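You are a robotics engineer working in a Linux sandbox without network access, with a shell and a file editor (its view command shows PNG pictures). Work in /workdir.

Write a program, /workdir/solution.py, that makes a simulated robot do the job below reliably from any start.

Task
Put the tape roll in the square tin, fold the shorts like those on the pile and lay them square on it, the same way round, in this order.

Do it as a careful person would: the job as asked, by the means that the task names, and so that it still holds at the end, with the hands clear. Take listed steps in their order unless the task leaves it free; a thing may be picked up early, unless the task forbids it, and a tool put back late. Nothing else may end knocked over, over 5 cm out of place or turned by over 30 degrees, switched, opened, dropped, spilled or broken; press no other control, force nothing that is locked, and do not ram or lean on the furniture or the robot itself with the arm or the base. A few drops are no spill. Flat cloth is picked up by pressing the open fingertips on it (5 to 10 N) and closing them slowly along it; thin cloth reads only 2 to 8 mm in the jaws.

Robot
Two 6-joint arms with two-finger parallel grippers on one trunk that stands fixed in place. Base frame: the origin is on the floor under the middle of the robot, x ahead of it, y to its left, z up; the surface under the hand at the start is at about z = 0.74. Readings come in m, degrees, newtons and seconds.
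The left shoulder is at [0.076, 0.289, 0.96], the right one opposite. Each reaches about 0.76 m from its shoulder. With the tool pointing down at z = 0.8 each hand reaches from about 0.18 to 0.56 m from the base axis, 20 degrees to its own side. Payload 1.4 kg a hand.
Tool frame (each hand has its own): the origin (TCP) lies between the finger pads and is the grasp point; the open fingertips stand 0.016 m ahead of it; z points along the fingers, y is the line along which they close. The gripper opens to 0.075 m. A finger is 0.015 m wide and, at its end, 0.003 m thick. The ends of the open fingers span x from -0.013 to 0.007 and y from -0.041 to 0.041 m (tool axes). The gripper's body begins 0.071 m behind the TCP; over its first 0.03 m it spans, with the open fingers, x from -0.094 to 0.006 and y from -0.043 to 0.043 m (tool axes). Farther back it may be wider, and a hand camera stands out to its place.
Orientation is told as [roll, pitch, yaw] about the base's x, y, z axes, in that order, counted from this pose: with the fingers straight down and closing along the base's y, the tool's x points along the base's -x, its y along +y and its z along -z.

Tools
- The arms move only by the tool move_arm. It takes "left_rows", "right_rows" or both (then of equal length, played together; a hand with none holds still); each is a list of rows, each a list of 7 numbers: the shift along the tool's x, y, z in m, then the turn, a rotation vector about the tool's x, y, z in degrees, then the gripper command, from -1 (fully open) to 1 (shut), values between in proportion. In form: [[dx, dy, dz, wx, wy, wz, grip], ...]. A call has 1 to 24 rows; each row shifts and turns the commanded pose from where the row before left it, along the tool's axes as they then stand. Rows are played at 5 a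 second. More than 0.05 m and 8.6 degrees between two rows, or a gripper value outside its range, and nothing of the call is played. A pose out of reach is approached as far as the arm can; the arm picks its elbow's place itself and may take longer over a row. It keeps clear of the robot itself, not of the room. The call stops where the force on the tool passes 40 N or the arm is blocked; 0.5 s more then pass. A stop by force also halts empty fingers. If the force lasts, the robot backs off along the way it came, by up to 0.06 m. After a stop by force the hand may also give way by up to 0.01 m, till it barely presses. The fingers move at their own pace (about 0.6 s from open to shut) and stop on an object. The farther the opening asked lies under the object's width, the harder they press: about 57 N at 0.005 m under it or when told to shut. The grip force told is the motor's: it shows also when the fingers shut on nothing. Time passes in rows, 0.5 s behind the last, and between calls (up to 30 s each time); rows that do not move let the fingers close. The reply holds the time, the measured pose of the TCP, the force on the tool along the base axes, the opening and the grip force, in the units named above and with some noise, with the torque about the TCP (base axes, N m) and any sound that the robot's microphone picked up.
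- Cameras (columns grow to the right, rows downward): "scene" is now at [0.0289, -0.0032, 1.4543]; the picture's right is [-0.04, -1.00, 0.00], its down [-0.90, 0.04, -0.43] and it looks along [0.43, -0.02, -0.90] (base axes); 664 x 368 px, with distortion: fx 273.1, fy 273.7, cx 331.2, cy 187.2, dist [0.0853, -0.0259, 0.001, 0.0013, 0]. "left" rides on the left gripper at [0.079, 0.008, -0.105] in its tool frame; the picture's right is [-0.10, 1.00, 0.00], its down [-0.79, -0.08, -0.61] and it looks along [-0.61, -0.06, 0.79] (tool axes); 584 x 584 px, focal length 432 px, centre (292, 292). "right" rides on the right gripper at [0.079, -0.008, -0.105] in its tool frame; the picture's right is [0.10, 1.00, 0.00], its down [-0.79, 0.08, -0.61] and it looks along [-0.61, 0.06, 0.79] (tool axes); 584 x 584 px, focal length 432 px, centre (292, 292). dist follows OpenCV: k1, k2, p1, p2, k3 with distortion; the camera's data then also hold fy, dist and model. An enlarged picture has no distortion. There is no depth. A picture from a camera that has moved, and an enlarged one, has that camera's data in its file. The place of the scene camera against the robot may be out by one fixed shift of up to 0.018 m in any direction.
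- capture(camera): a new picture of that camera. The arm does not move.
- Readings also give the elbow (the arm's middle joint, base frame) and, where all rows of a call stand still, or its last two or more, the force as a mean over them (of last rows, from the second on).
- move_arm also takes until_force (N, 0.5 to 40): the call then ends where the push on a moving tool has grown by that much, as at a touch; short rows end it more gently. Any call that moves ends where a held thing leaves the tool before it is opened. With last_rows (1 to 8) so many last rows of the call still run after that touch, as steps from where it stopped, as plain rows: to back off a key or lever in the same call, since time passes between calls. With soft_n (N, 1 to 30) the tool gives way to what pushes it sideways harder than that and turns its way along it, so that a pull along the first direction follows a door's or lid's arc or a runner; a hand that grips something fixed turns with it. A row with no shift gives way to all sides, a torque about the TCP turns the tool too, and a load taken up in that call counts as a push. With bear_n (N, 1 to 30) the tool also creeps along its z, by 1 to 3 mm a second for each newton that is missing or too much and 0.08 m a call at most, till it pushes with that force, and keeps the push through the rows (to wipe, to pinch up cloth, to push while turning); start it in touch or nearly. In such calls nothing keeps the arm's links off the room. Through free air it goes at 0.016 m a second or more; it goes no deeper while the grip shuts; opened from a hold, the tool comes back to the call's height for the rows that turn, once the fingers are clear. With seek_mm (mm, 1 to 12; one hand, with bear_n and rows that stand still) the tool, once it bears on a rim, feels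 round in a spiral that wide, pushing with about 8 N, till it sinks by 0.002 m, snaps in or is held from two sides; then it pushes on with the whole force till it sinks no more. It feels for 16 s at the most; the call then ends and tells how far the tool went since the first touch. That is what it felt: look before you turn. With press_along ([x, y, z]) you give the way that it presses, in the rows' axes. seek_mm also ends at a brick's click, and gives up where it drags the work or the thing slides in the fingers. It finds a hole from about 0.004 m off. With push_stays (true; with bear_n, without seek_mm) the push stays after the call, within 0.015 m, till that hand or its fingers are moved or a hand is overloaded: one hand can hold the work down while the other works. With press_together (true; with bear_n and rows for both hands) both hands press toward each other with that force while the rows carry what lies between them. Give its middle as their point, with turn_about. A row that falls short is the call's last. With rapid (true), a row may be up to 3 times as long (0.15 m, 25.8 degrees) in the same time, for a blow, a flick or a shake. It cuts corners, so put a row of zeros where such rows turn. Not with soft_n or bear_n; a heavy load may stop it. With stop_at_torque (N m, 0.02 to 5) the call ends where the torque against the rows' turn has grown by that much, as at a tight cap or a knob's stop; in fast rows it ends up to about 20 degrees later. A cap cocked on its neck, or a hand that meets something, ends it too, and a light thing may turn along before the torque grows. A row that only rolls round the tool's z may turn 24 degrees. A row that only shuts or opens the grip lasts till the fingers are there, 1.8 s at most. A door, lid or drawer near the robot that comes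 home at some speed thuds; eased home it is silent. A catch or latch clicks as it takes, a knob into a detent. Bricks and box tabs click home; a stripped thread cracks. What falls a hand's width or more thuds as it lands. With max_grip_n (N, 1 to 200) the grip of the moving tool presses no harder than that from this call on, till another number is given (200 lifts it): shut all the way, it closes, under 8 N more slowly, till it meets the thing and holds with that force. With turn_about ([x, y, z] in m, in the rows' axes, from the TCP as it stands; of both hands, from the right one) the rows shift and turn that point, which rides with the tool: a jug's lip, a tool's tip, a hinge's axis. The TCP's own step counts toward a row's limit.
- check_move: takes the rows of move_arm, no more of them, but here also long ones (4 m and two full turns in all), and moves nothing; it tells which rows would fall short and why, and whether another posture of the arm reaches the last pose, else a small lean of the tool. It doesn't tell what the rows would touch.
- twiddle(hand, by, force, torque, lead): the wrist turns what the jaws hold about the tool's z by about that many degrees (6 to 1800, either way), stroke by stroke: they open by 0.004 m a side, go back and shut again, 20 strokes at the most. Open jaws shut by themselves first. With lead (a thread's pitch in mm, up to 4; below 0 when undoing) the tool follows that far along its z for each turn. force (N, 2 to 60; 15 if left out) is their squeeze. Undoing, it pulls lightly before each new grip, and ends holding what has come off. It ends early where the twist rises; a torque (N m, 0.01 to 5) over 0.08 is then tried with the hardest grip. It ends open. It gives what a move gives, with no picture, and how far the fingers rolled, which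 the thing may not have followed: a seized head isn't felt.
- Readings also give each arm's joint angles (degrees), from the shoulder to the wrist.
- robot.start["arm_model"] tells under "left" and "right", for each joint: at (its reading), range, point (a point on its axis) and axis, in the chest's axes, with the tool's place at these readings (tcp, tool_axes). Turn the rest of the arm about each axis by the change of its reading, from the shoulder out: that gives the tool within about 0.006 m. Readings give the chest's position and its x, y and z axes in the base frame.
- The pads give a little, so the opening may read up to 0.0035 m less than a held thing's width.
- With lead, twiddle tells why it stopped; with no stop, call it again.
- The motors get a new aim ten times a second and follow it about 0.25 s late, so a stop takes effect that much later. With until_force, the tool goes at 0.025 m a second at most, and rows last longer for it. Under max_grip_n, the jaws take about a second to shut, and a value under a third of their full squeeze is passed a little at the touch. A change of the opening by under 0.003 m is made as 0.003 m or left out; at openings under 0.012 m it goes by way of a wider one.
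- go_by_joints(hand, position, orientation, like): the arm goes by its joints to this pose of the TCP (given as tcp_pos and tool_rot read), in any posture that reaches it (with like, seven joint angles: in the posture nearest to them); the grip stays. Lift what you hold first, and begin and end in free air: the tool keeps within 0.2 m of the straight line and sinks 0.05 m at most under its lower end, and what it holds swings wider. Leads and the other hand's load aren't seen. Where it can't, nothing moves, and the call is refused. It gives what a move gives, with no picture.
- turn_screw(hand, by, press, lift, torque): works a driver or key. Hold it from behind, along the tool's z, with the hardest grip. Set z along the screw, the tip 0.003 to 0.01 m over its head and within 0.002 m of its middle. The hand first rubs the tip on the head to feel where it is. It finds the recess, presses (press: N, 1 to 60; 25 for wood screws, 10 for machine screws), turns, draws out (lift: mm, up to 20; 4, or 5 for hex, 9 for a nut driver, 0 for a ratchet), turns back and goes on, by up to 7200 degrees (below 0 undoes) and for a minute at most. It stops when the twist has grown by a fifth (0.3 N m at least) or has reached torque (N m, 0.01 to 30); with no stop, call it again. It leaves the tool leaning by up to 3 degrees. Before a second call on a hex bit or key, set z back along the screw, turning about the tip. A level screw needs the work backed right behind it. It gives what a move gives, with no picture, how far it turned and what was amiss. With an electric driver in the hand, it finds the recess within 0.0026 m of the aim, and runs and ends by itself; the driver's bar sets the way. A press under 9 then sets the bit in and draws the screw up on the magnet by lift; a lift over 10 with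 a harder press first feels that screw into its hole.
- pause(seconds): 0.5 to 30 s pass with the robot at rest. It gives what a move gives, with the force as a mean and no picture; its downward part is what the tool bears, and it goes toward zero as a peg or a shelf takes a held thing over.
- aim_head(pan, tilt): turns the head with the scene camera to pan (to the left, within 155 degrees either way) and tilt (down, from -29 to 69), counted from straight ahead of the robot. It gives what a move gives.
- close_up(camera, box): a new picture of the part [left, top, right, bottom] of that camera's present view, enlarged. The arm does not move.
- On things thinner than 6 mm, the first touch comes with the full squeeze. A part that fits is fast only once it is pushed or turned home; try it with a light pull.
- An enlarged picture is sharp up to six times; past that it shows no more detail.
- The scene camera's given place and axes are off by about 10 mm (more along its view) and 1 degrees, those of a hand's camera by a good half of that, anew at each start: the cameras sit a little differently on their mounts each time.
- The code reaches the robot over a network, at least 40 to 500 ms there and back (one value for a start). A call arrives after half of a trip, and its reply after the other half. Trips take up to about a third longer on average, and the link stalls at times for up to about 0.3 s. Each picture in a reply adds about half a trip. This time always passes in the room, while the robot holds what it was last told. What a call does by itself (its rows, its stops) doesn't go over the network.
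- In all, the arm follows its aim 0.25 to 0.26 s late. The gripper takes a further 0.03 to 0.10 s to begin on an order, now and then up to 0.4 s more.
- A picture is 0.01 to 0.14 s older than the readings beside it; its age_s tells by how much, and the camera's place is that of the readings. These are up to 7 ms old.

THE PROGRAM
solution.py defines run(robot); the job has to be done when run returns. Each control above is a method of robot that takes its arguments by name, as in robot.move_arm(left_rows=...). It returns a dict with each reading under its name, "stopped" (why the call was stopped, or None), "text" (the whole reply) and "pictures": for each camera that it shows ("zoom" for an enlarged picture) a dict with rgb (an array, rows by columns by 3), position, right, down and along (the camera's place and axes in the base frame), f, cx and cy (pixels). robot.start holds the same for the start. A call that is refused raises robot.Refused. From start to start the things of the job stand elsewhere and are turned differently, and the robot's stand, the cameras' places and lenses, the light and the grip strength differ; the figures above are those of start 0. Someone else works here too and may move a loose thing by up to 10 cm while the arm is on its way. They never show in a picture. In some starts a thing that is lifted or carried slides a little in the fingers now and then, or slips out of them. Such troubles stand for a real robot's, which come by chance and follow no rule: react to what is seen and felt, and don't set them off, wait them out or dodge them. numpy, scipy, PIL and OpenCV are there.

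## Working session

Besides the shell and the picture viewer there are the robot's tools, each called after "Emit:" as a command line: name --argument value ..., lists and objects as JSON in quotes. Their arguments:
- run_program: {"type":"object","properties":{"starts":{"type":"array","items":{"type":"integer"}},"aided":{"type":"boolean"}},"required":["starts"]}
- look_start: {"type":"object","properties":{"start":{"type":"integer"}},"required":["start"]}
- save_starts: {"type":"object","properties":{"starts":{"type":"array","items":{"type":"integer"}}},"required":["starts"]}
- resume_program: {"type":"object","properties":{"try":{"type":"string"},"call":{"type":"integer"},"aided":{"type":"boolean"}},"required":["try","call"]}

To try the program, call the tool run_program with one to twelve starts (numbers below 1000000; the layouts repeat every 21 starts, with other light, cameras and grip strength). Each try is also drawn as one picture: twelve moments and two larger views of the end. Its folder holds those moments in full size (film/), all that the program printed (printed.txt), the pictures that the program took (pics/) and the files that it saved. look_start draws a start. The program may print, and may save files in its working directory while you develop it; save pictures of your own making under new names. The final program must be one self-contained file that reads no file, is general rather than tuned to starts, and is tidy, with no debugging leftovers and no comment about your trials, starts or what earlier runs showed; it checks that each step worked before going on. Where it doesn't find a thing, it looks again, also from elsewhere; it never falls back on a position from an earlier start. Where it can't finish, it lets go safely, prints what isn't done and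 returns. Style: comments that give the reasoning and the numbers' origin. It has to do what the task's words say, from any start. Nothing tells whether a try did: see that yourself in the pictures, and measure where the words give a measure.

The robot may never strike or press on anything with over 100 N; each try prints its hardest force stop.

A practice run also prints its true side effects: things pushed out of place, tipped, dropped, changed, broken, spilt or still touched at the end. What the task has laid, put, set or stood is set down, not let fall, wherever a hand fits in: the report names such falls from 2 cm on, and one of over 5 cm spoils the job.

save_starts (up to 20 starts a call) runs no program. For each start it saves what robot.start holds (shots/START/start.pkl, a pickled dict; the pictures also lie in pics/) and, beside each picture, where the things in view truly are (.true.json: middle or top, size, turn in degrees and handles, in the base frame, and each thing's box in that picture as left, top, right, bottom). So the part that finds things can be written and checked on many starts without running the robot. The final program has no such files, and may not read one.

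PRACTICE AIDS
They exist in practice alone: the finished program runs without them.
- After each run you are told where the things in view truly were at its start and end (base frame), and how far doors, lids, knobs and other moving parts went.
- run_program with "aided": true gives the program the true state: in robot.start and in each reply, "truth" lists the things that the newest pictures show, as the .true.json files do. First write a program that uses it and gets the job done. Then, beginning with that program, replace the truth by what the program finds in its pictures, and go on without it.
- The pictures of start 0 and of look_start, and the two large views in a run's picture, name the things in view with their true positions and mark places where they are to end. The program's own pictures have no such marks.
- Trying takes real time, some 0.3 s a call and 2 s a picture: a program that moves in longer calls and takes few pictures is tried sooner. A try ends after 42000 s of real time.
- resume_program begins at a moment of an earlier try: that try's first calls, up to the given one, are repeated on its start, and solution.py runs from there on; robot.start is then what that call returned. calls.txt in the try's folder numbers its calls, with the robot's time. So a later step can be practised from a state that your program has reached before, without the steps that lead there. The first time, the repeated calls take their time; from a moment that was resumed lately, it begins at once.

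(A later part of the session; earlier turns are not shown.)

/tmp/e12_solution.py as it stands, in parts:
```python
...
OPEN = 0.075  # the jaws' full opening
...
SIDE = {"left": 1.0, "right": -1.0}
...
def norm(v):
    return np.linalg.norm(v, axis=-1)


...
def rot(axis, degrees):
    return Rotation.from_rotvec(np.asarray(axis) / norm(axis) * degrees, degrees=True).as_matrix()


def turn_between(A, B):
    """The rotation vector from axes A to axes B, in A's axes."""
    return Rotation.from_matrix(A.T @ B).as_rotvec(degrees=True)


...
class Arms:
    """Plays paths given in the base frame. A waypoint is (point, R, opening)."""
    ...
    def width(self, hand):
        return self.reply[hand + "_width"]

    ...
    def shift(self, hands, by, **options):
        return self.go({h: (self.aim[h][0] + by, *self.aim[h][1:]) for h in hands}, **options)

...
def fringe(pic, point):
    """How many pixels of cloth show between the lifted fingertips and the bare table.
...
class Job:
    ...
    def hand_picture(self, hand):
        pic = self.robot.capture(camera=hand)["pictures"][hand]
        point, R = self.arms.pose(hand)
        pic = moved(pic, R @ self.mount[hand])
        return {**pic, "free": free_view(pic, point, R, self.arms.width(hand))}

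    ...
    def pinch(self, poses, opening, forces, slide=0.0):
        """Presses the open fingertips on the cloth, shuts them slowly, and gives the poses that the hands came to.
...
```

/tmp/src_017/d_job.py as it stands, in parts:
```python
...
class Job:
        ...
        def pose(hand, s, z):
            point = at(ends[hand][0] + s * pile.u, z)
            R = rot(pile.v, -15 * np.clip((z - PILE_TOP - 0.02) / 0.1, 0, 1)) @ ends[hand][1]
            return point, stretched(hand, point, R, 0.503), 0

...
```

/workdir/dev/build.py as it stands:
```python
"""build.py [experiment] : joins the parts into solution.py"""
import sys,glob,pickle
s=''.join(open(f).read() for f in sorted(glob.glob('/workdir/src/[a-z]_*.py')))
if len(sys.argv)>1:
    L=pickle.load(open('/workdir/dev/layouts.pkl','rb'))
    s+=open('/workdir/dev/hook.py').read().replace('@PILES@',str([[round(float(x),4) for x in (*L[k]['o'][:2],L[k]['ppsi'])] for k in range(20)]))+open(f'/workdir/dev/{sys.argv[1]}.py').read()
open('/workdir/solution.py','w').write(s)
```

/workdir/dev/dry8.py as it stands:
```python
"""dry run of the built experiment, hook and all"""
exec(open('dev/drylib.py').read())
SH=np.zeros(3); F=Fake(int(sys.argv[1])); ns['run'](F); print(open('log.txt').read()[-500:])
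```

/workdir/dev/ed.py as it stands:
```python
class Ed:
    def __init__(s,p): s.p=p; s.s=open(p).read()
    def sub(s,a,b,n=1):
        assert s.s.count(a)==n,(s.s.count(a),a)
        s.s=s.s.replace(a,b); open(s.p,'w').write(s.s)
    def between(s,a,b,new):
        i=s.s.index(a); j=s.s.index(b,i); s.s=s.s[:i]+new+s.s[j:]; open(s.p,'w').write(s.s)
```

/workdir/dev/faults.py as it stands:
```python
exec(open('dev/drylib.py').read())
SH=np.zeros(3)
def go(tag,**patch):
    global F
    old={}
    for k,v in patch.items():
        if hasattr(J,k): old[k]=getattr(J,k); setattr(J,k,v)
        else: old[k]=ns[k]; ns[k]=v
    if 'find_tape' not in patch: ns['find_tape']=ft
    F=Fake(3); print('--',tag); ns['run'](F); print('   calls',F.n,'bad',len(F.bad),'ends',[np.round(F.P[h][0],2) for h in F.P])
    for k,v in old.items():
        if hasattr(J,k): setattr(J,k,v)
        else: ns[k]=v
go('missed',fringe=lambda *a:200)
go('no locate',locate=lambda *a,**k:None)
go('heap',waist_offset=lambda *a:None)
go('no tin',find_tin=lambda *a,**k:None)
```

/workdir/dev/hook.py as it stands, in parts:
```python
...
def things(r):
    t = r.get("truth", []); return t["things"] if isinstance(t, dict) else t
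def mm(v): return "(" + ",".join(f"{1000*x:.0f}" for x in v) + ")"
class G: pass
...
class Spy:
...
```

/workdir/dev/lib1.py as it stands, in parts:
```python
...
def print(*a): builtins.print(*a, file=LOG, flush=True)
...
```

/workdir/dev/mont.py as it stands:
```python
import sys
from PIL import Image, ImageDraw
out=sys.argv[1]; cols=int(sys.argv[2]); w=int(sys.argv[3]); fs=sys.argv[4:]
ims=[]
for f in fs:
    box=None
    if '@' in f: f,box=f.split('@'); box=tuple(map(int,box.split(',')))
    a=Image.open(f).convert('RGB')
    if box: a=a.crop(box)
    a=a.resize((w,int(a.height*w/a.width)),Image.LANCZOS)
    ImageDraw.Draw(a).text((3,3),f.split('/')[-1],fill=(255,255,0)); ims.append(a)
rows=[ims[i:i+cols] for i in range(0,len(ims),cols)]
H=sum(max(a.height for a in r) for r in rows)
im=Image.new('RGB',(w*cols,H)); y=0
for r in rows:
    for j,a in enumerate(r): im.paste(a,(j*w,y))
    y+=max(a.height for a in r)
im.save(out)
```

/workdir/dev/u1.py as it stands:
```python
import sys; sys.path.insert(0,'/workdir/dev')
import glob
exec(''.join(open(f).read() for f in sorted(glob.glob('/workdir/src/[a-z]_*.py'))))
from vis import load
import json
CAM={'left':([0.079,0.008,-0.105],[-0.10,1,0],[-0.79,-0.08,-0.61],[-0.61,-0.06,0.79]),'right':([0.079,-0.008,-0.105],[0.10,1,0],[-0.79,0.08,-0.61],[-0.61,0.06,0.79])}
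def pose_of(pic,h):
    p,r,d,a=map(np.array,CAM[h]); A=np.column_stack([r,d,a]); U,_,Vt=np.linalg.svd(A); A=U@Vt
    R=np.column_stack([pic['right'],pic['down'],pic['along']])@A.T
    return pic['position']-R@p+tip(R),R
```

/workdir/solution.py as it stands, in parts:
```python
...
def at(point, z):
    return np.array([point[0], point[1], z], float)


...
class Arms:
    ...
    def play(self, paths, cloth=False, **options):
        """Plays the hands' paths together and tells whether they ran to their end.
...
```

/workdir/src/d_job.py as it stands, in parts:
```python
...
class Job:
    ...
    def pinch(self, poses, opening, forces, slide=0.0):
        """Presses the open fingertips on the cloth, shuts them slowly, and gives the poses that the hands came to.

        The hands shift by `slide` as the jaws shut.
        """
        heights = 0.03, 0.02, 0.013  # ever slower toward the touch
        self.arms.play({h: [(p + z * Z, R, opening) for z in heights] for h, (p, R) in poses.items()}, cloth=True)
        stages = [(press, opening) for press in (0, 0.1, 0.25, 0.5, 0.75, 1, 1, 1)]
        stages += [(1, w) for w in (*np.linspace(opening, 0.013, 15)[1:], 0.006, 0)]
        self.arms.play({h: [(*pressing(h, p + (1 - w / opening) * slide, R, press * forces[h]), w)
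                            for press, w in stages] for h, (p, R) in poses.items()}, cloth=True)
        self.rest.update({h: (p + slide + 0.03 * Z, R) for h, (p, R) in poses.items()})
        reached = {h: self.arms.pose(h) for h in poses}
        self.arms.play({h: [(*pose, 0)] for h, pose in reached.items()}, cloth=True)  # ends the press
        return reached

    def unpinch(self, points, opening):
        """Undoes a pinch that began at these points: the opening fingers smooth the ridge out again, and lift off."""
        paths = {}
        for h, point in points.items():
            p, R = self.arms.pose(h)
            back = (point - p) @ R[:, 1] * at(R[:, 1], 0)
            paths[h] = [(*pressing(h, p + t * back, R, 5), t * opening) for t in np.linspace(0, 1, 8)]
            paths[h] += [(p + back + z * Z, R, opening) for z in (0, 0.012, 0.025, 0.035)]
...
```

```bash
cd /workdir && cat src/c_vision.py
```

```text
# -------------------------------------------------------------------- vision

LENGTH = 0.47  # of the shorts, from the waist edge to the hems
# Their cut: one half of the outline, (along, across) from the middle of the waist edge round to the crotch.
PATTERN = np.array([(0, 0), (0, 0.15), (0.009, 0.195), (-0.038, 0.196), (-0.1, 0.232), (-0.18, 0.264),
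                    (-0.25, 0.28), (-0.283, 0.283), (-0.305, 0.298), (-LENGTH, 0.314), (-LENGTH, 0.036),
                    (-0.298, 0.017), (-0.281, 0)])
PLATE = 0.16  # the dark plate that carries the arms juts out this far, 0.11 above the table
CELL = 0.002  # of a top view: a little finer than the scene camera's pixels on the table


def project(pic, points):
    d = np.asarray(points, float) - pic["position"]
    depth = np.maximum(d @ pic["along"], 1e-3)
    x, y = d @ pic["right"] / depth, d @ pic["down"] / depth
    if "dist" in pic:
        k1, k2, p1, p2, k3 = pic["dist"]
        r2 = np.minimum(x * x + y * y, 2.5)  # outside the picture the polynomial would fold back
        s = 1 + k1 * r2 + k2 * r2 ** 2 + k3 * r2 ** 3
        x, y = x * s + 2 * p1 * x * y + p2 * (r2 + 2 * x * x), y * s + p1 * (r2 + 2 * y * y) + 2 * p2 * x * y
    return np.stack([pic["f"] * x + pic["cx"], pic.get("fy", pic["f"]) * y + pic["cy"]], -1)


def ground(pic, pixels, z):
    """Where the rays through pixels of an undistorted picture meet the height z."""
    x, y = ((pixels - [pic["cx"], pic["cy"]]) / pic["f"]).T
    rays = pic["along"] + np.outer(x, pic["right"]) + np.outer(y, pic["down"])
    return pic["position"] + rays * ((z - pic["position"][2]) / np.minimum(rays[:, 2], -1e-3))[:, None]


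def on_table(pic):
    """The place on the table for each pixel."""
    shape = pic["rgb"].shape
    return ground(pic, np.indices(shape[:2])[::-1].reshape(2, -1).T, TABLE).reshape(shape)


def camera_axes(pic):
    return np.array([pic["right"], pic["down"], pic["along"]])


def moved(pic, shift, turn=(0, 0, 0), about=(0, 0, 0)):
    """The picture with its camera shifted, and turned (in radians) about a point."""
    Q = Rotation.from_rotvec(turn).as_matrix()
    return {**pic, "position": about + Q @ (np.asarray(pic["position"]) - about) + shift,
            **{k: Q @ pic[k] for k in ("right", "down", "along")}}


def channels(rgb):
    return np.moveaxis(cv2.GaussianBlur(np.asarray(rgb, np.float32), (0, 0), 0.8), -1, 0)


def blue(rgb):
    """Cloth. The colour tests are ratios, for any light, with a floor against grain."""
    r, g, b = channels(rgb)
    return np.uint8(b - np.maximum(r, g) > 7 + 0.11 * b)


def red(rgb):
    r, g, b = channels(rgb)
    return np.uint8(r - np.maximum(g, b) > 8 + 0.3 * r)


def square(size):
    return np.ones((size, size), np.uint8)


class TopView:
    """A picture redrawn from above, as if all in it lay at the height z."""

    def __init__(self, pic, z, low=(0.05, -0.7), high=(1.05, 0.8)):
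        self.pic, self.low = pic, np.array(low[:2])
        X, Y = np.meshgrid(np.arange(low[0], high[0], CELL), np.arange(low[1], high[1], CELL))
        pixels = np.float32(project(pic, np.stack([X, Y, np.full_like(X, z)], -1)))
        self.seen = cv2.remap(pic.get("free", np.ones(pic["rgb"].shape[:2], np.uint8)), pixels, None, cv2.INTER_NEAREST)
        self.rgb = cv2.remap(np.float32(pic["rgb"]), pixels, None, cv2.INTER_LINEAR)

    def cell(self, points):
        return (np.asarray(points)[..., :2] - self.low) / CELL

    def place(self, cells):
        xy = self.low + np.asarray(cells, float) * CELL
        return np.concatenate([xy, np.zeros_like(xy[..., :1])], -1)


def find_tape(pic, **region):
    """The middle of the red ring, 0.05 across and 0.019 high, or None."""
    view = TopView(pic, TABLE + 0.01, **region)
    rings = cv2.findContours(red(view.rgb), cv2.RETR_EXTERNAL, cv2.CHAIN_APPROX_NONE)[0]
    found = []
    for ring in rings:
        m = cv2.moments(cv2.convexHull(ring))
        area = m["m00"] * CELL ** 2  # 0.002 from above, more with its side in view
        if 0.0012 < area < 0.0045 and cv2.minEnclosingCircle(ring)[1] * CELL < 0.045:
            found.append((abs(area - 0.0025), view.place([m["m10"] / m["m00"], m["m01"] / m["m00"]])))
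    return min(found, key=lambda f: f[0])[1] if found else None


def find_tin(pic, least, **region):
    """The middle and heading of the tin, or None.

    Its colour is much like the table's, so it is found by its rim: four edges
    in a square of 0.108, 0.03 up, round a plain floor. Four clear edges score 1.
    """
    view = TopView(pic, TABLE + 0.03, **region)
    usable = cv2.erode(view.seen & ~(blue(view.rgb) | red(view.rgb)), square(7))
    gy, gx = np.gradient(np.log(channels(view.rgb)[0] + 15) / 0.05)
    X, Y = np.meshgrid(*[np.arange(-40, 41) * CELL] * 2)

    def mean(contrast, where):
        return cv2.filter2D(np.float32(np.tanh(np.maximum(contrast, 0)) * usable), -1,
                            np.float32(where / where.sum()), borderType=cv2.BORDER_CONSTANT).clip(0)

    clutter = mean(np.hypot(gx, gy), np.hypot(X, Y) < 0.03)
    best = None
    for heading in range(-45, 45, 5):
        sides = [mean(abs(c * gx + s * gy) - abs(c * gy - s * gx),
                      (abs(c * X + s * Y - 0.054) < 0.0026) & (abs(c * Y - s * X) < 0.046))
                 for c, s, _ in (axes(heading + a)[0] for a in (0, 90, 180, 270))]
        _, score, _, cell = cv2.minMaxLoc(np.mean(np.sqrt(sides), axis=0) ** 2 - 0.5 * clutter)
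        if score > least:
            least, best = score, (view.place(cell), heading)
    return best


class Cloth:
    """A patch of cloth in a scene picture, taken as an upright slab between two heights."""

    def __init__(self, view, contour, levels):
        self.view, self.levels = view, levels
        self.outline = view.place(contour[:, 0])
        self.area = cv2.contourArea(contour) * CELL ** 2
        self.mask = mask = cv2.drawContours(np.zeros_like(view.seen), [contour], 0, 1, -1)
        outside, inside = (cv2.distanceTransform(m, cv2.DIST_L2, cv2.DIST_MASK_PRECISE) for m in (1 - mask, mask))
        self.field = cv2.GaussianBlur(outside - inside, (0, 0), 1.0) * CELL

    def distance(self, points):
        """How far the points lie outside the outline; below 0 inside."""
        cells = self.view.cell(points)[:, ::-1]
        within = np.clip(cells, 0, np.array(self.field.shape) - 1)
        return map_coordinates(self.field, within.T, order=1) + norm(cells - within) * CELL


def cloths(pic, low, high):
    """The garments that a scene picture shows whole, for edges this far above the table."""
    views = [TopView(pic, TABLE + z) for z in (low, high)]
    mask = cv2.morphologyEx(blue(views[0].rgb) & blue(views[1].rgb), cv2.MORPH_OPEN, square(3))
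    found = [Cloth(views[0], c, (TABLE + low, TABLE + high))
             for c in cv2.findContours(mask, cv2.RETR_EXTERNAL, cv2.CHAIN_APPROX_NONE)[0]
             if cv2.contourArea(c) * CELL ** 2 > 0.04]  # folded shorts cover 0.07 square metres
    return [c for c in found if views[0].seen[cv2.dilate(c.mask, square(5)) > 0].all()]


def edge(outline, out, start, end):
    """A point on the outline's side that faces `out`, between two fractions of its breadth, and its normal."""
    along = outline @ np.cross(Z, out)
    cuts = along.min() + np.ptp(along) * np.linspace(start, end, 16)
    strips = (outline[(along >= a) & (along <= b)] for a, b in zip(cuts, cuts[1:]))
    points = np.array([strip[np.argmax(strip @ out)] for strip in strips if len(strip)])
    dx, dy, x, y = cv2.fitLine(np.float32(points[:, :2] * 1000), cv2.DIST_HUBER, 0, 0.01, 0.001)[:, 0]
    normal = np.array([dy, -dx, 0], float)
    return np.array([x, y, 0]) / 1000, normal * np.sign(normal @ out)


class Frame:
    """Level axes that lie with a garment: u toward the waistband, v to the left."""

    def __init__(self, cloth, origin, heading):
        self.cloth, self.origin, self.heading = cloth, origin, heading
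        self.u, self.v = axes(heading)

    def point(self, u, v, z=TABLE):
        return at(self.origin + u * self.u + v * self.v, z)

    def coordinates(self, points):
        return (points - self.origin) @ self.u, (points - self.origin) @ self.v

    def crossings(self, cloth, u, within=0.004):
        """The v of the points of a cloth's outline that lie at this u."""
        along, across = self.coordinates(cloth.outline)
        if abs(along - u).min() >= within:
            raise Failed("the shorts don't lie where they did")
        return across[abs(along - u) < within]


def pile_frame(cloth):
    """From the pile's near left corner, where its two folds meet.

    The heading comes from the left and far sides: the near one also shows the lower pair.
    """
    outline = cloth.outline
    u, v = axes(min(range(-44, 45), key=lambda a: np.prod(np.ptp(outline @ np.transpose(axes(a)), axis=0))))
    near, _ = edge(outline, -u, 0.1, 0.8)
    left, to_left = edge(outline, v, 0.15, 0.85)
    _, ahead = edge(outline, u, 0.5, 0.92)  # the waistband is the left part of the far side
    heading = (heading_of(to_left) - 90 + heading_of(ahead)) / 2
    u, v = axes(heading)
    return Frame(cloth, (near @ u) * u + (left @ v) * v, heading)


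def fit_pattern(cloth):
    """The spread-out shorts' frame, and the rise and turn of the scene camera that give them their true cut.

    Uncorrected, that camera's errors stretch or shrink lengths on the table by some per cent.
    """
    camera = cloth.view.pic["position"]
    rays = cloth.outline[::8] + cloth.levels[0] * Z - camera
    corners, sides = PATTERN[:-1], np.diff(PATTERN, axis=0)

    def mismatch(x):
        turned = Rotation.from_rotvec(at(x[4:], 0)).apply(rays)
        points = camera + turned * (rays[:, 2:] - x[3]) / turned[:, 2:]
        along, across = Frame(cloth, at(x, 0), x[2]).coordinates(points)
        offsets = np.c_[along, abs(across)][:, None] - corners
        feet = np.clip((offsets * sides).sum(-1) / norm(sides) ** 2, 0, 1)[..., None] * sides
        return np.r_[norm(offsets - feet).min(axis=1), 0.1 * x[3:]]

    waist, ahead = edge(cloth.outline, axes(0)[0], 0.38, 0.62)
    x = [*waist[:2], heading_of(ahead), 0, 0, 0]
    for stray in (0.01, 0.002):  # hidden or rumpled parts lie farther off, and count little
        x = least_squares(mismatch, x, x_scale=[1, 1, 100, 1, 1, 1], loss="cauchy", f_scale=stray).x
    return Frame(cloth, at(x, 0), x[2]), x[3], at(x[4:], 0)


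def with_hems(cloth, shorts):
    """The shorts' patch, with the legs continued to their full length where the robot's dark plate hides them."""
    view = cloth.view
    bright = channels(view.rgb).min(axis=0)
    hidden = np.uint8(bright < 0.5 * np.median(bright[cv2.dilate(cloth.mask, square(21)) > cloth.mask]))
    hidden = cv2.dilate(cv2.morphologyEx(hidden & ~blue(view.rgb), cv2.MORPH_OPEN, square(11)), square(9))
    rows, columns = np.indices(hidden.shape)
    u, v = shorts.coordinates(view.place(np.stack([columns, rows], -1)))
    mask = cloth.mask.copy()
    strips = np.round(v / CELL)
    legs = np.unique(strips[(mask > 0) & (cv2.dilate(hidden, square(7)) > 0)])
    mask[(hidden > 0) & np.isin(strips, legs) & (u > -LENGTH) & (u < -LENGTH / 2)] = 1
    return Cloth(view, max(cv2.findContours(mask, cv2.RETR_EXTERNAL, cv2.CHAIN_APPROX_NONE)[0], key=len), cloth.levels)


def mount_error(pic, point, R):
    """How far a hand's camera sits from its given place (tool axes), or None.

    It is the shift that puts the open fingertips where they show against cloth.
    """
    tips = np.array([point - tip(R) + R @ [0.007, y, 0.016] for y in (-0.039, 0.039)])
    bright = channels(pic["rgb"]).max(axis=0)
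    cloth = cv2.medianBlur(blue(pic["rgb"]), 5)
    if not cloth.any():
        return None
    dark = cv2.morphologyEx(np.uint8(bright < np.median(bright[cloth > 0])) & ~cloth, cv2.MORPH_OPEN, square(7))
    seen = []
    for corner in project(pic, tips).astype(int) - 80:  # a centimetre of error is about 30 pixels
        window = dark[corner[1]:corner[1] + 200, corner[0]:corner[0] + 160]
        _, labels, stats, _ = cv2.connectedComponentsWithStats(window)
        if len(stats) < 2:
            return None
        rows, columns = np.nonzero(labels == 1 + np.argmax(stats[1:, cv2.CC_STAT_AREA]))
        seen.append(corner + [columns[rows < rows.min() + 4].mean(), rows.min() - 1])
    fit = least_squares(lambda d: (project(moved(pic, R @ d), tips) - seen).ravel(), np.zeros(3), x_scale=0.01)
    return fit.x if abs(fit.fun).max() < 8 else None


def free_view(pic, point, R, opening):
    """The part of a hand's picture that its fingers and its body leave free."""
    def pixels(corners):
        return project(pic, point - tip(R) + np.array(corners) @ R.T).astype(np.int32)

    free = np.zeros(pic["rgb"].shape[:2], np.uint8)
    free[4:pixels([[0.006, 0, -0.045]])[0, 1], 4:-4] = 1
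    finger = np.array([[0.007, 0.037, 0.016], [0.007, 0.042, 0.016], [-0.013, 0.036, 0.016],
                       [-0.05, 0.034, -0.06], [0.007, 0.066, -0.045]]) - [0, (OPEN - opening) / 2, 0]
    for side in (-1, 1):
        hull = cv2.convexHull(pixels(finger * [1, side, 1]))
        cv2.polylines(cv2.fillPoly(free, [hull], 0), [hull], True, 0, 30)
    return free


def cloth_mask(pic):
    """The cloth in a hand's picture, and where it could show."""
    cloth = cv2.medianBlur(blue(pic["rgb"]), 7)
    bright = channels(pic["rgb"]).max(axis=0)
    bright /= np.percentile(bright[cloth > 0], 70) if cloth.any() else 255
    hidden = PLATE + (0.07 if pic["position"][0] < PLATE + 0.04 else -0.04)  # seen from behind, it hides more
    plate = np.uint8((bright < 0.7) & (on_table(pic)[..., 0] < hidden)) & ~cloth
    free = pic["free"] & ~cv2.dilate(cv2.morphologyEx(plate, cv2.MORPH_OPEN, square(17)), square(21))
    # Deep shade on cloth and the gaps between its layers are too dark to show a colour.
    cloth |= (bright < 0.2) & cv2.dilate(cloth, square(61))
    cloth |= cv2.morphologyEx(cloth, cv2.MORPH_CLOSE, square(31)) & (bright < 0.5)
    patches = cv2.connectedComponents(free & ~cloth)[1]
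    cloth |= (np.bincount(patches.ravel(), (bright < 0.5).ravel() - 0.9) > 0)[patches]
    patches = cv2.connectedComponents(cv2.morphologyEx(cloth & free, cv2.MORPH_CLOSE, square(9)))[1]
    large = np.bincount(patches.ravel(), blue(pic["rgb"]).ravel()) > 2000  # not the blue specks about the room
    return np.uint8(large[patches] & (patches > 0)), cv2.erode(free, square(5))


def fringe(pic, point):
    """How many pixels of cloth show between the lifted fingertips and the bare table.

    A held edge is drawn in to the jaws; a ply that they have missed hangs far below them.
    """
    column, row = project(pic, point).astype(int)
    cloth = cv2.morphologyEx(cv2.medianBlur(blue(pic["rgb"]), 7), cv2.MORPH_CLOSE, square(11))[:row - 10]
    patches = cv2.connectedComponents(1 - cloth)[1]
    bare = np.argwhere(np.isin(patches, patches[0]) & (patches > 0))
    return norm(bare - [row, column]).min(initial=row)


def locate(pic, point, R, garments, likely=(0.02, 0.02, 0.009, 0.045, 0.045, 0.055)):
    """The true pose, among the scene picture's garments, of a hand that reads (point, R), or None.

    The hand is shifted, and turned about its wrist, where most of its error
    arises, till the cloth's edges in its picture fall on their outlines.
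    The likely sizes of shift and turn are in m and radians.
    """
    cloth, free = cloth_mask(pic)
    wrist = point - (HAND + WRIST / 2) * R[:, 2]

    def sample(mask, spacing):
        pixels = np.argwhere(mask)[:, ::-1]
        return pixels[np.unique(pixels // spacing @ [1000, 1], return_index=True)[1]]

    def distance(error, pixels):
        """From the outlines, against the doubt that grows with slant (for the cloth's height) and range."""
        camera = moved(pic, *np.split(error * likely, 2), wrist)
        rays = ground(camera, pixels, TABLE) - camera["position"]
        doubt = 0.001 + 0.003 * norm(rays[:, :2]) / abs(rays[:, 2]) + 0.005 * np.minimum(norm(rays), 0.6)
        return np.min([g.distance(ground(camera, pixels, z)) for g in garments for z in g.levels], axis=0) / doubt

    area, rim = sample(free, 20), sample((cv2.dilate(cloth, square(3)) - cloth) & free, 10)
    if len(rim) < 25:
        return None
    sign = np.where(cloth[area[:, 1], area[:, 0]], 1, -1)

    def refined(error):
        """Neighbours on an edge err alike, so each counts half; the arctangent mutes strays, gently at first."""
        for reach in (2, 1):
            fit = least_squares(lambda e: np.r_[reach * np.arctan(distance(e, rim) / 2 / reach), e], error, max_nfev=20)
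            error = fit.x
        return fit

    # An outline with steps in it nearly fits in several ways, so the best of many guesses are all followed up.
    guesses = sorted(np.random.default_rng(0).normal(size=(400, 6)) * [1.5, 1.5, 1, 1, 1, 1],
                     key=lambda error: np.clip(distance(error, area) * sign, 0, 3).sum() + error @ error)
    fit = min(map(refined, guesses[:12]), key=lambda f: f.cost)
    shift, turn = np.split(fit.x * likely, 2)
    Q = Rotation.from_rotvec(turn).as_matrix()
    fitting = np.mean(abs(distance(fit.x, rim)) < 1.5)
    effect = np.c_[np.eye(3), np.cross(np.eye(3), point - wrist).T] * likely
    unsure = np.sqrt(np.diag(effect @ np.linalg.inv(fit.jac.T @ fit.jac) @ effect.T))  # large along a lone edge
    return (wrist + shift + Q @ (point - wrist), Q @ R) if fitting > 0.7 and unsure.max() < 0.009 else None
```

```bash
cd /workdir && cat dev/e11.py && python - <<'E'
exec(open('dev/ed.py').read())
e=Ed('src/d_job.py')
e.sub('''        stages = [(press, opening) for press in (0, 0.1, 0.25, 0.5, 0.75, 1, 1, 1)]
        stages += [(1, w) for w in (*np.linspace(opening, 0.013, 15)[1:], 0.006, 0)]
        self.arms.play({h: [(*pressing(h, p + (1 - w / opening) * slide, R, press * forces[h]), w)
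                            for press, w in stages] for h, (p, R) in poses.items()}, cloth=True)
        self.rest.update({h: (p + slide + 0.03 * Z, R) for h, (p, R) in poses.items()})
''','''        self.rest.update({h: (p + slide + 0.03 * Z, R) for h, (p, R) in poses.items()})
        widths = [*np.linspace(opening, 0.013, 15), 0.006, 0]
        # At long reach, drag and the joints' friction can add up to a stop by force. The bite then goes on more lightly.
        for share in (1, 0.7):
            stages = [(share * press, widths[0]) for press in (0, 0.1, 0.25, 0.5, 0.75, 1, 1)]
            stages += [(share, w) for w in widths]
            if self.arms.play({h: [(*pressing(h, p + (widths[0] - w) / opening * slide, R, press * forces[h]), w)
                                   for press, w in stages] for h, (p, R) in poses.items()}, cloth=True):
                break
            poses = {h: (at(self.arms.pose(h)[0], p[2]), R) for h, (p, R) in poses.items()}
            widths = [w for w in widths if all(w <= self.arms.aim[h][2] for h in poses)]
''')
E
cat > dev/e14.py <<'E'
exec_e6 = None
E
cat dev/e6.py > dev/e14.py; cat >> dev/e14.py <<'E'
_pressing = pressing
def pressing(h, p, R, f): return _pressing(h, p, R, f * 1.2 if h == "right" and f > 25 else f)
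E
python dev/build.py && awk 'length>120' solution.py; python dev/faults.py 2>&1 | tail -15; python dev/build.py e14 && python dev/dry8.py 7 | tail -5
```

```text
def pile_of(): return G.pile if G.k is not None else G.seen
def _taken(s, r): G.seen = r[0]; log("  lifted", widths())
wrap(Job, "take_up", _taken)
wrap(Job, "fold_in_half", lambda s, r: G.k is None or report("folded", G.shorts))
wrap(Job, "swing_down", lambda s, r, swing: log("landed", mm(G.seen.coordinates(swing[-1]["left"][0])), widths()))
def _mid(s, r, pile):
    log("  waist", r and round(r * 1000)); report("mid", pile_of())
wrap(Job, "waist_offset", _mid)
_check = Job.check_stack
def _c(s, pile):
    s.arms.park(); report("end", pile_of()); _check(s, pile)
Job.check_stack = _c
wrap(Job, "resight", lambda s, r, h, pile: log("at", h[0], mm([*pile.coordinates(at(r, 0)), r[2] - PILE_TOP])))
_notch = fringe
def fringe(*a):
    r = _notch(*a); log("notch", r); G.k is None or report("up", G.shorts); return r
_pinch = Job.pinch
def _weak(s, poses, opening, forces, slide=0.0):
    if len(poses) == 2 and not getattr(G, "weak", 0):
        G.weak = 1; forces = {"left": 22, "right": 9}
    return _pinch(s, poses, opening, forces, slide)
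Job.pinch = _weak
wrap(Job, "unpinch", lambda s, r, *a: report("undone", G.shorts))
        # At long reach, drag and the joints' friction can add up to a stop by force. The bite then goes on more lightly.
-- missed
Not done: fold the shorts across and lay them square on the pile. Reason: the fingers don't get hold of both legs
   calls 139 bad 0 ends [array([0.14, 0.59, 1.01]), array([ 0.14, -0.59,  1.01])]
-- no locate
Not done: fold one leg of the shorts over the other; fold the shorts across and lay them square on the pile. Reason: the hand cameras don't show the cloth where the scene camera saw it
   calls 80 bad 0 ends [array([0.14, 0.59, 1.01]), array([ 0.14, -0.59,  1.01])]
-- heap
Not done: fold the shorts across and lay them square on the pile. Reason: the shorts won't land stretched out
   calls 68 bad 0 ends [array([0.14, 0.59, 1.01]), array([ 0.14, -0.59,  1.01])]
-- no tin
Not done: put the tape roll in the tin; fold one leg of the shorts over the other; fold the shorts across and lay them square on the pile. Reason: can't see the tape roll and the tin
   calls 12 bad 0 ends [array([0.14, 0.59, 1.01]), array([ 0.14, -0.59,  1.01])]
at l (68,-5,26)
at r (57,-327,26)
at l (38,-5,22)
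at r (27,-327,22)
```

Emit:
run_program --starts '[280,281,271,264]' --aided true

```text
start 280: the program ran to its end; ended at 137 s after 93 calls; force stops 1, the hardest at 44 N; side effects: none; picture: runs/043_start280/film.png
truly, at the start (base frame, m): tape roll middle [0.437, -0.116, 0.749], turned -74.0 degrees; tin top [0.491, -0.24, 0.744], turned -80.0 degrees; blue work shorts middle [0.512, 0.333, 0.743], its own corners (two of the hem, then the upper outer ends) [[0.22, 0.602, 0.747], [0.334, -0.022, 0.746], [0.785, 0.181, 0.747], [0.713, 0.568, 0.751]], the middle of its top edge [0.749, 0.376, 0.742], 100% lying open; square tin middle [0.491, -0.24, 0.755], turned -80.0 degrees
truly, at the end (base frame, m): tape roll middle [0.49, -0.246, 0.753], turned -76.0 degrees; tin top [0.491, -0.24, 0.744], turned -80.0 degrees; blue work shorts middle [0.709, -0.118, 0.781], its own corners (two of the hem, then the upper outer ends) [[0.793, -0.295, 0.768], [0.824, -0.274, 0.777], [0.869, -0.148, 0.776], [0.85, -0.146, 0.792]], the middle of its top edge [0.826, 0.041, 0.789], 31% lying open

start 281: the program ran to its end; ended at 128 s after 92 calls; force stops 1, the hardest at 40 N; side effects: none; picture: runs/043_start281/film.png
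truly, at the start (base frame, m): tape roll middle [0.397, -0.056, 0.749], turned 12.0 degrees; tin top [0.491, -0.241, 0.744], turned -76.0 degrees; blue work shorts middle [0.477, 0.333, 0.743], its own corners (two of the hem, then the upper outer ends) [[0.171, 0.584, 0.747], [0.322, -0.032, 0.746], [0.759, 0.198, 0.747], [0.665, 0.579, 0.751]], the middle of its top edge [0.712, 0.39, 0.742], 100% lying open; square tin middle [0.491, -0.241, 0.755], turned -76.0 degrees
truly, at the end (base frame, m): tape roll middle [0.491, -0.242, 0.753], turned -22.0 degrees; tin top [0.491, -0.241, 0.744], turned -76.0 degrees; blue work shorts middle [0.737, -0.063, 0.782], its own corners (two of the hem, then the upper outer ends) [[0.828, -0.231, 0.773], [0.86, -0.218, 0.776], [0.897, -0.078, 0.774], [0.881, -0.076, 0.793]], the middle of its top edge [0.837, 0.108, 0.788], 32% lying open

start 271: the program ran to its end; ended at 137 s after 95 calls; force stops 0; side effects: none; picture: runs/043_start271/film.png
truly, at the start (base frame, m): tape roll middle [0.459, -0.12, 0.749], turned 123.0 degrees; tin top [0.455, -0.255, 0.744], turned -85.0 degrees; blue work shorts middle [0.532, 0.313, 0.743], its own corners (two of the hem, then the upper outer ends) [[0.268, 0.609, 0.747], [0.321, -0.023, 0.746], [0.789, 0.135, 0.747], [0.756, 0.527, 0.751]], the middle of its top edge [0.773, 0.333, 0.742], 100% lying open; square tin middle [0.455, -0.255, 0.755], turned -85.0 degrees
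truly, at the end (base frame, m): tape roll middle [0.455, -0.259, 0.753], turned 120.0 degrees; tin top [0.455, -0.255, 0.744], turned -85.0 degrees; blue work shorts middle [0.765, -0.086, 0.782], its own corners (two of the hem, then the upper outer ends) [[0.833, -0.253, 0.776], [0.889, -0.219, 0.774], [0.914, -0.157, 0.775], [0.9, -0.147, 0.794]], the middle of its top edge [0.912, 0.04, 0.785], 31% lying open

start 264: the program ran to its end; ended at 130 s after 90 calls; force stops 0; side effects: none; picture: runs/043_start264/film.png
truly, at the start (base frame, m): tape roll middle [0.346, -0.155, 0.749], turned 104.0 degrees; tin top [0.469, -0.322, 0.744], turned -85.0 degrees; blue work shorts middle [0.543, 0.247, 0.743], its own corners (two of the hem, then the upper outer ends) [[0.278, 0.542, 0.747], [0.334, -0.09, 0.746], [0.801, 0.07, 0.747], [0.766, 0.462, 0.751]], the middle of its top edge [0.784, 0.268, 0.742], 100% lying open; square tin middle [0.469, -0.322, 0.755], turned -85.0 degrees
truly, at the end (base frame, m): tape roll middle [0.47, -0.317, 0.753], turned 38.0 degrees; tin top [0.469, -0.322, 0.744], turned -85.0 degrees; blue work shorts middle [0.724, -0.214, 0.782], its own corners (two of the hem, then the upper outer ends) [[0.724, -0.387, 0.773], [0.758, -0.393, 0.764], [0.84, -0.326, 0.774], [0.84, -0.309, 0.794]], the middle of its top edge [0.909, -0.14, 0.78], 32% lying open
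```

```bash
cd /workdir && for d in runs/043*; do echo == $d; grep -E 'stop|pinch|notch|^up|^end|corners|landed' $d/log.txt | cut -c1-170; done; python dev/piles.py 043 -1 4 0.0011
```

```text
== runs/043_start264
  pinch l w=2.3 d=(3,6,6) r=[1 0 0]
    stop 101.7 stopped in row 24 (left hand): the held thing left the tool; the commanded pose is now the measured one [1.6, 0.2, 1.7] [-9.1, -3.3, 2.9]
  pinch l w=4.6 d=(9,-3,3) r=[-3  6  1] r w=4.9 d=(3,4,-14) r=[2 9 0]
notch 13.152946437965905
up HL(5.0,-29.9,2.2) HR(2.7,-31.2,1.1) WR(45.3,-19.9,0.7) WL(45.0,-17.7,1.8) N(45.4,-0.3,1.2) top 0.81 0.45 w (46,49)
landed (75,-35) (43,47)
end HL(16.0,-30.7,3.3) HR(19.4,-30.4,2.4) WR(25.6,-21.8,3.4) WL(25.1,-20.2,5.4) N(27.4,-2.1,4.0) top 0.806 0.32 w (750,746)
corners [[1.3, 0.0], [-2.3, -25.5], [20.1, -29.9], [27.4, -2.1], [11.5, -14.0]]
== runs/043_start271
  pinch l w=2.2 d=(1,-2,5) r=[0 0 0]
    stop 103.8 stopped in row 24 (right hand): the held thing left the tool; the commanded pose is now the measured one [0.0, 0.3, 2.0] [-5.4, -3.0, 2.6]
  pinch l w=6.2 d=(11,-5,1) r=[-3  6  1] r w=4.7 d=(6,9,-9) r=[4 8 2]
notch 27.202941017470888
up HL(4.1,-30.1,1.7) HR(1.8,-30.7,0.3) WR(45.6,-20.2,0.6) WL(44.8,-18.7,1.8) N(45.9,-0.7,1.5) top 0.804 0.44 w (62,47)
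landed (92,-44) (59,43)
end HL(17.5,-29.5,3.6) HR(23.2,-26.4,3.4) WR(26.1,-20.4,3.5) WL(24.8,-19.3,5.4) N(27.0,-0.7,4.5) top 0.813 0.31 w (750,750)
corners [[0.5, 0.6], [0.4, -26.9], [23.2, -26.4], [27.0, -0.7], [11.6, -12.4]]
== runs/043_start280
  pinch l w=2.3 d=(4,-1,5) r=[ 0 -1  0]
    stop 102.5 stopped in row 18 (right hand): the force on the tool passed its limit at 44 N (the readings are from after the stop); the commanded pose is now the measur
  PLAY failed 102.5 stopped in row 18 (right hand): the force on the tool passed its limit at 44 N (the readings are from after the stop); the commanded pose is now the m
  pinch l w=6.4 d=(7,-7,3) r=[-1  4  1] r w=4.1 d=(0,9,-1) r=[1 5 1]
notch 28.231188426986208
up HL(2.1,-29.8,2.0) HR(1.4,-31.4,0.2) WR(45.6,-18.4,0.7) WL(44.6,-16.4,1.9) N(44.1,1.0,1.3) top 0.809 0.44 w (63,41)
landed (132,-48) (53,39)
end HL(16.3,-31.7,2.8) HR(19.8,-30.2,3.7) WR(26.6,-18.7,3.6) WL(24.8,-18.2,5.2) N(26.0,0.7,4.9) top 0.819 0.31 w (750,748)
corners [[26.0, 0.7], [0.3, 0.4], [-0.3, -27.3], [19.8, -30.2], [11.4, -12.7]]
== runs/043_start281
  pinch l w=2.5 d=(2,-8,3) r=[-2  0  0]
    stop 97.9 stopped in row 20 (right hand): the force on the tool passed its limit at 40 N (the readings are from after the stop); the commanded pose is now the measure
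  PLAY failed 97.9 stopped in row 20 (right hand): the force on the tool passed its limit at 40 N (the readings are from after the stop); the commanded pose is now the me
  pinch l w=7.4 d=(18,-4,7) r=[-1  2  1] r w=4.3 d=(-5,11,-0) r=[0 4 0]
notch 16.278820596099706
up HL(2.5,-28.4,2.9) HR(1.0,-30.6,0.4) WR(45.7,-20.0,0.5) WL(44.9,-17.9,1.8) N(45.3,-0.5,1.7) top 0.817 0.44 w (71,40)
landed (135,-58) (65,37)
end HL(17.7,-31.0,3.3) HR(21.1,-30.4,3.6) WR(27.9,-17.6,3.4) WL(26.3,-17.0,5.3) N(26.1,1.9,4.8) top 0.813 0.32 w (750,747)
corners [[26.1, 1.9], [0.9, -0.6], [1.1, -27.2], [21.1, -30.4], [12.6, -12.6]]
```

View /workdir/m0.png

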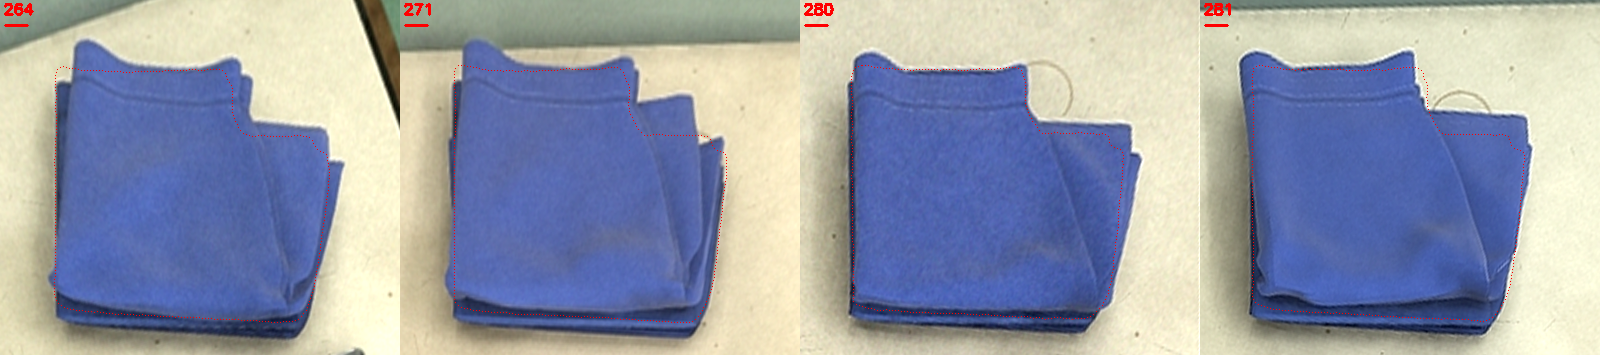

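```bash
cd /workdir && cat > dev/e15.py <<'E'

FORCE, INWARD, TILT = 26, 0.0, 0
def run(robot):
    J = Job.__new__(Job); J.robot = Spy(robot); J.arms = A = Arms(J.robot); J.rest = {}; J.mount = {h: np.zeros(3) for h in SIDE}; G.job = J
    out = []
    def say(tag, look=True):
        s = f"{tag} w{A.width('right')*1000:.1f}"
        if look:
            r = robot.capture(camera="right")
            t = [t for t in things(r) if t["name"] == "blue work shorts"]
            if t: C = np.array(t[0]["own_corners"]); s += f" hems{100*norm(C[0]-C[1]):.0f}"
        out.append(s)
    holds = {h: (p - 0.013 * Z, R) for h, (p, R, _) in A.aim.items()}
    u = at(holds["left"][1][:, 1], 0); u /= norm(u); u *= np.sign(u[0]); v = np.cross(Z, u)
    p, R = holds["right"]; holds["right"] = p + INWARD * v, rot(v, TILT) @ R
    r = J.pinch(holds, OPEN, {"left": 22, "right": FORCE}, OPEN / 2 * u)
    p, R = holds["right"]; out.append(f"d={mm(r['right'][0]-p)} r={(R@turn_between(R,r['right'][1]))@v:.0f}")
    say("bite", False)
    A.shift(SIDE, 0.06 * Z, step=0.025, cloth=True)
    out.append(f"fringe {fringe(J.hand_picture('right'), A.pose('right')[0]):.0f}")
    A.shift(SIDE, 0.27 * Z, step=0.04, cloth=True); say("up")
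    for a in (0.05, 0.09):
        A.play({h: [(p - z * Z, R, 0) for z in (a, 0, a, 0, 0, 0)] for h, (p, R, _) in A.aim.items()}, cloth=True, rapid=True); say("shake")
    print(FORCE, INWARD, TILT, "|", " | ".join(out))
E
python dev/build.py e15; python - <<'E'
import glob,numpy as np
for d in sorted(glob.glob('/workdir/runs/038_start*')):
    T=[(int(l.split()[0]),float(l.split()[1]),l.split()[3]) for l in open(d+'/calls.txt')]; k=max(i for i,t in enumerate(T) if t[2]=='pause')
    c=max(i for i in range(k) if T[i][2]=='capture'); j=max(i for i in range(c) if T[i][1]-T[i-1][1]>3.5)
    print(d[-12:],T[j-1][0])
E
```

```text
/038_start20 68
038_start273 77
038_start274 68
038_start275 73
038_start276 67
038_start277 71
038_start278 67
038_start279 66
038_start280 67
038_start281 66
038_start282 70
038_start283 70
```

Emit:
resume_program --try "038_start279" --call 66 --aided true

```text
start 279: the program ran to its end; ended at 142 s after 12 calls; force stops 0; side effects: ws shorts is still touched; picture: runs/044_start279/film.png
truly, at the start (base frame, m): tape roll middle [0.341, -0.273, 0.749], turned 86.0 degrees; tin top [0.435, -0.395, 0.744], turned -88.0 degrees; blue work shorts middle [0.534, 0.17, 0.743], its own corners (two of the hem, then the upper outer ends) [[0.283, 0.477, 0.747], [0.31, -0.157, 0.746], [0.784, -0.018, 0.747], [0.767, 0.375, 0.751]], the middle of its top edge [0.776, 0.18, 0.742], 100% lying open; square tin middle [0.435, -0.395, 0.755], turned -88.0 degrees; folded work shorts middle [0.683, -0.323, 0.764], turned -74.0 degrees; folded work shorts middle [0.68, -0.328, 0.748], turned -77.0 degrees
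truly, at the end (base frame, m): tape roll middle [0.44, -0.397, 0.753], turned 66.0 degrees; tin top [0.435, -0.395, 0.744], turned -88.0 degrees; blue work shorts middle [0.518, 0.077, 0.936], its own corners (two of the hem, then the upper outer ends) [[0.474, -0.12, 0.911], [0.458, 0.092, 0.754], [0.559, 0.085, 0.77], [0.56, 0.018, 0.807]], the middle of its top edge [0.576, 0.201, 0.83], 12% lying open; folded work shorts middle [0.683, -0.323, 0.764], turned -74.0 degrees; folded work shorts middle [0.68, -0.328, 0.748], turned -77.0 degrees
26 0.0 0 | d=(-1,-2,-10) r=9 | bite w3.5 | fringe 154 | up w3.5 hems24 | shake w3.5 hems25 | shake w3.5 hems26
```

```bash
cd /workdir && ls runs/038_start279/pics | tail -32 | grep png | tr '\n' ' '; python dev/mont.py m0.png 4 400 $(ls runs/038_start279/pics/*right.png | tail -5 | head -3) $(ls runs/044_start279/pics/*right.png | head -3) ; sed -i 's/^FORCE, INWARD, TILT = .*/FORCE, INWARD, TILT = 26, 0.010, 0/' dev/e15.py; python dev/build.py e15
```

```text
059_scene.png 060_scene.png 064_left.png 065_right.png 069_left.png 070_right.png 075_left.png 076_right.png 080_left.png 088_right.png 098_scene.png 099_left.png 100_right.png 102_left.png 103_right.png 109_scene.png 
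```

View /workdir/m0.png

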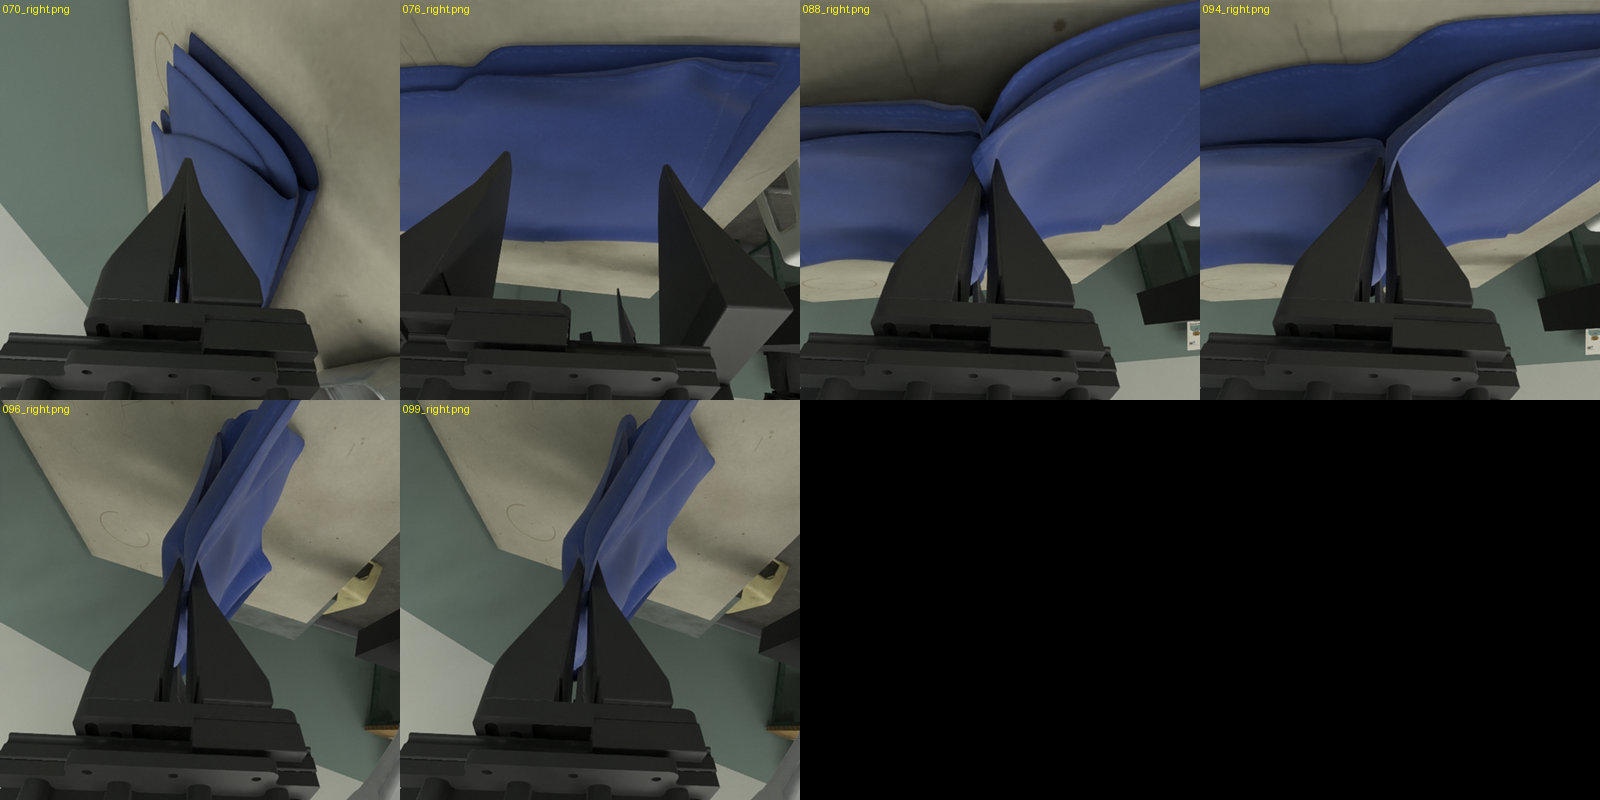

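Emit:
resume_program --try "038_start279" --call 66 --aided true

```text
start 279: the program ran to its end; ended at 142 s after 12 calls; force stops 0; side effects: ws shorts is still touched; picture: runs/045_start279/film.png
truly, at the start (base frame, m): tape roll middle [0.341, -0.273, 0.749], turned 86.0 degrees; tin top [0.435, -0.395, 0.744], turned -88.0 degrees; blue work shorts middle [0.534, 0.17, 0.743], its own corners (two of the hem, then the upper outer ends) [[0.283, 0.477, 0.747], [0.31, -0.157, 0.746], [0.784, -0.018, 0.747], [0.767, 0.375, 0.751]], the middle of its top edge [0.776, 0.18, 0.742], 100% lying open; square tin middle [0.435, -0.395, 0.755], turned -88.0 degrees; folded work shorts middle [0.683, -0.323, 0.764], turned -74.0 degrees; folded work shorts middle [0.68, -0.328, 0.748], turned -77.0 degrees
truly, at the end (base frame, m): tape roll middle [0.44, -0.397, 0.753], turned 66.0 degrees; tin top [0.435, -0.395, 0.744], turned -88.0 degrees; blue work shorts middle [0.513, 0.04, 0.956], its own corners (two of the hem, then the upper outer ends) [[0.462, -0.129, 0.911], [0.498, -0.131, 0.872], [0.508, -0.003, 0.788], [0.525, 0.027, 0.804]], the middle of its top edge [0.559, 0.168, 0.821], 10% lying open; folded work shorts middle [0.683, -0.323, 0.764], turned -74.0 degrees; folded work shorts middle [0.68, -0.328, 0.748], turned -77.0 degrees
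26 0.01 0 | d=(5,-2,-10) r=7 | bite w4.2 | fringe 62 | up w4.2 hems5 | shake w4.2 hems5 | shake w4.2 hems5
```

```bash
cd /workdir && sed -i 's/^FORCE, INWARD, TILT = .*/FORCE, INWARD, TILT = 19, 0.0, 0/' dev/e15.py; python dev/build.py e15
```

```text
(no output)
```

Emit:
resume_program --try "038_start273" --call 77 --aided true

```text
start 273: the program ran to its end; ended at 135 s after 12 calls; force stops 0; side effects: ws shorts is still touched; picture: runs/046_start273/film.png
truly, at the start (base frame, m): tape roll middle [0.384, -0.188, 0.749], turned -75.0 degrees; tin top [0.383, -0.368, 0.744], turned -93.0 degrees; blue work shorts middle [0.534, 0.186, 0.743], its own corners (two of the hem, then the upper outer ends) [[0.312, 0.514, 0.747], [0.281, -0.119, 0.746], [0.765, -0.025, 0.747], [0.784, 0.368, 0.751]], the middle of its top edge [0.776, 0.174, 0.742], 100% lying open; square tin middle [0.383, -0.368, 0.755], turned -93.0 degrees; folded work shorts middle [0.675, -0.322, 0.764], turned -88.0 degrees; folded work shorts middle [0.669, -0.332, 0.748], turned -90.0 degrees
truly, at the end (base frame, m): tape roll middle [0.382, -0.366, 0.753], turned -143.0 degrees; tin top [0.383, -0.368, 0.744], turned -93.0 degrees; blue work shorts middle [0.504, 0.055, 0.965], its own corners (two of the hem, then the upper outer ends) [[0.45, -0.063, 0.898], [0.459, -0.085, 0.873], [0.529, 0.003, 0.81], [0.542, 0.012, 0.828]], the middle of its top edge [0.562, 0.185, 0.833], 10% lying open; folded work shorts middle [0.675, -0.322, 0.764], turned -88.0 degrees
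19 0.0 0 | d=(-1,1,-2) r=9 | bite w7.0 | fringe 59 | up w4.3 hems4 | shake w4.3 hems3 | shake w4.3 hems3
```

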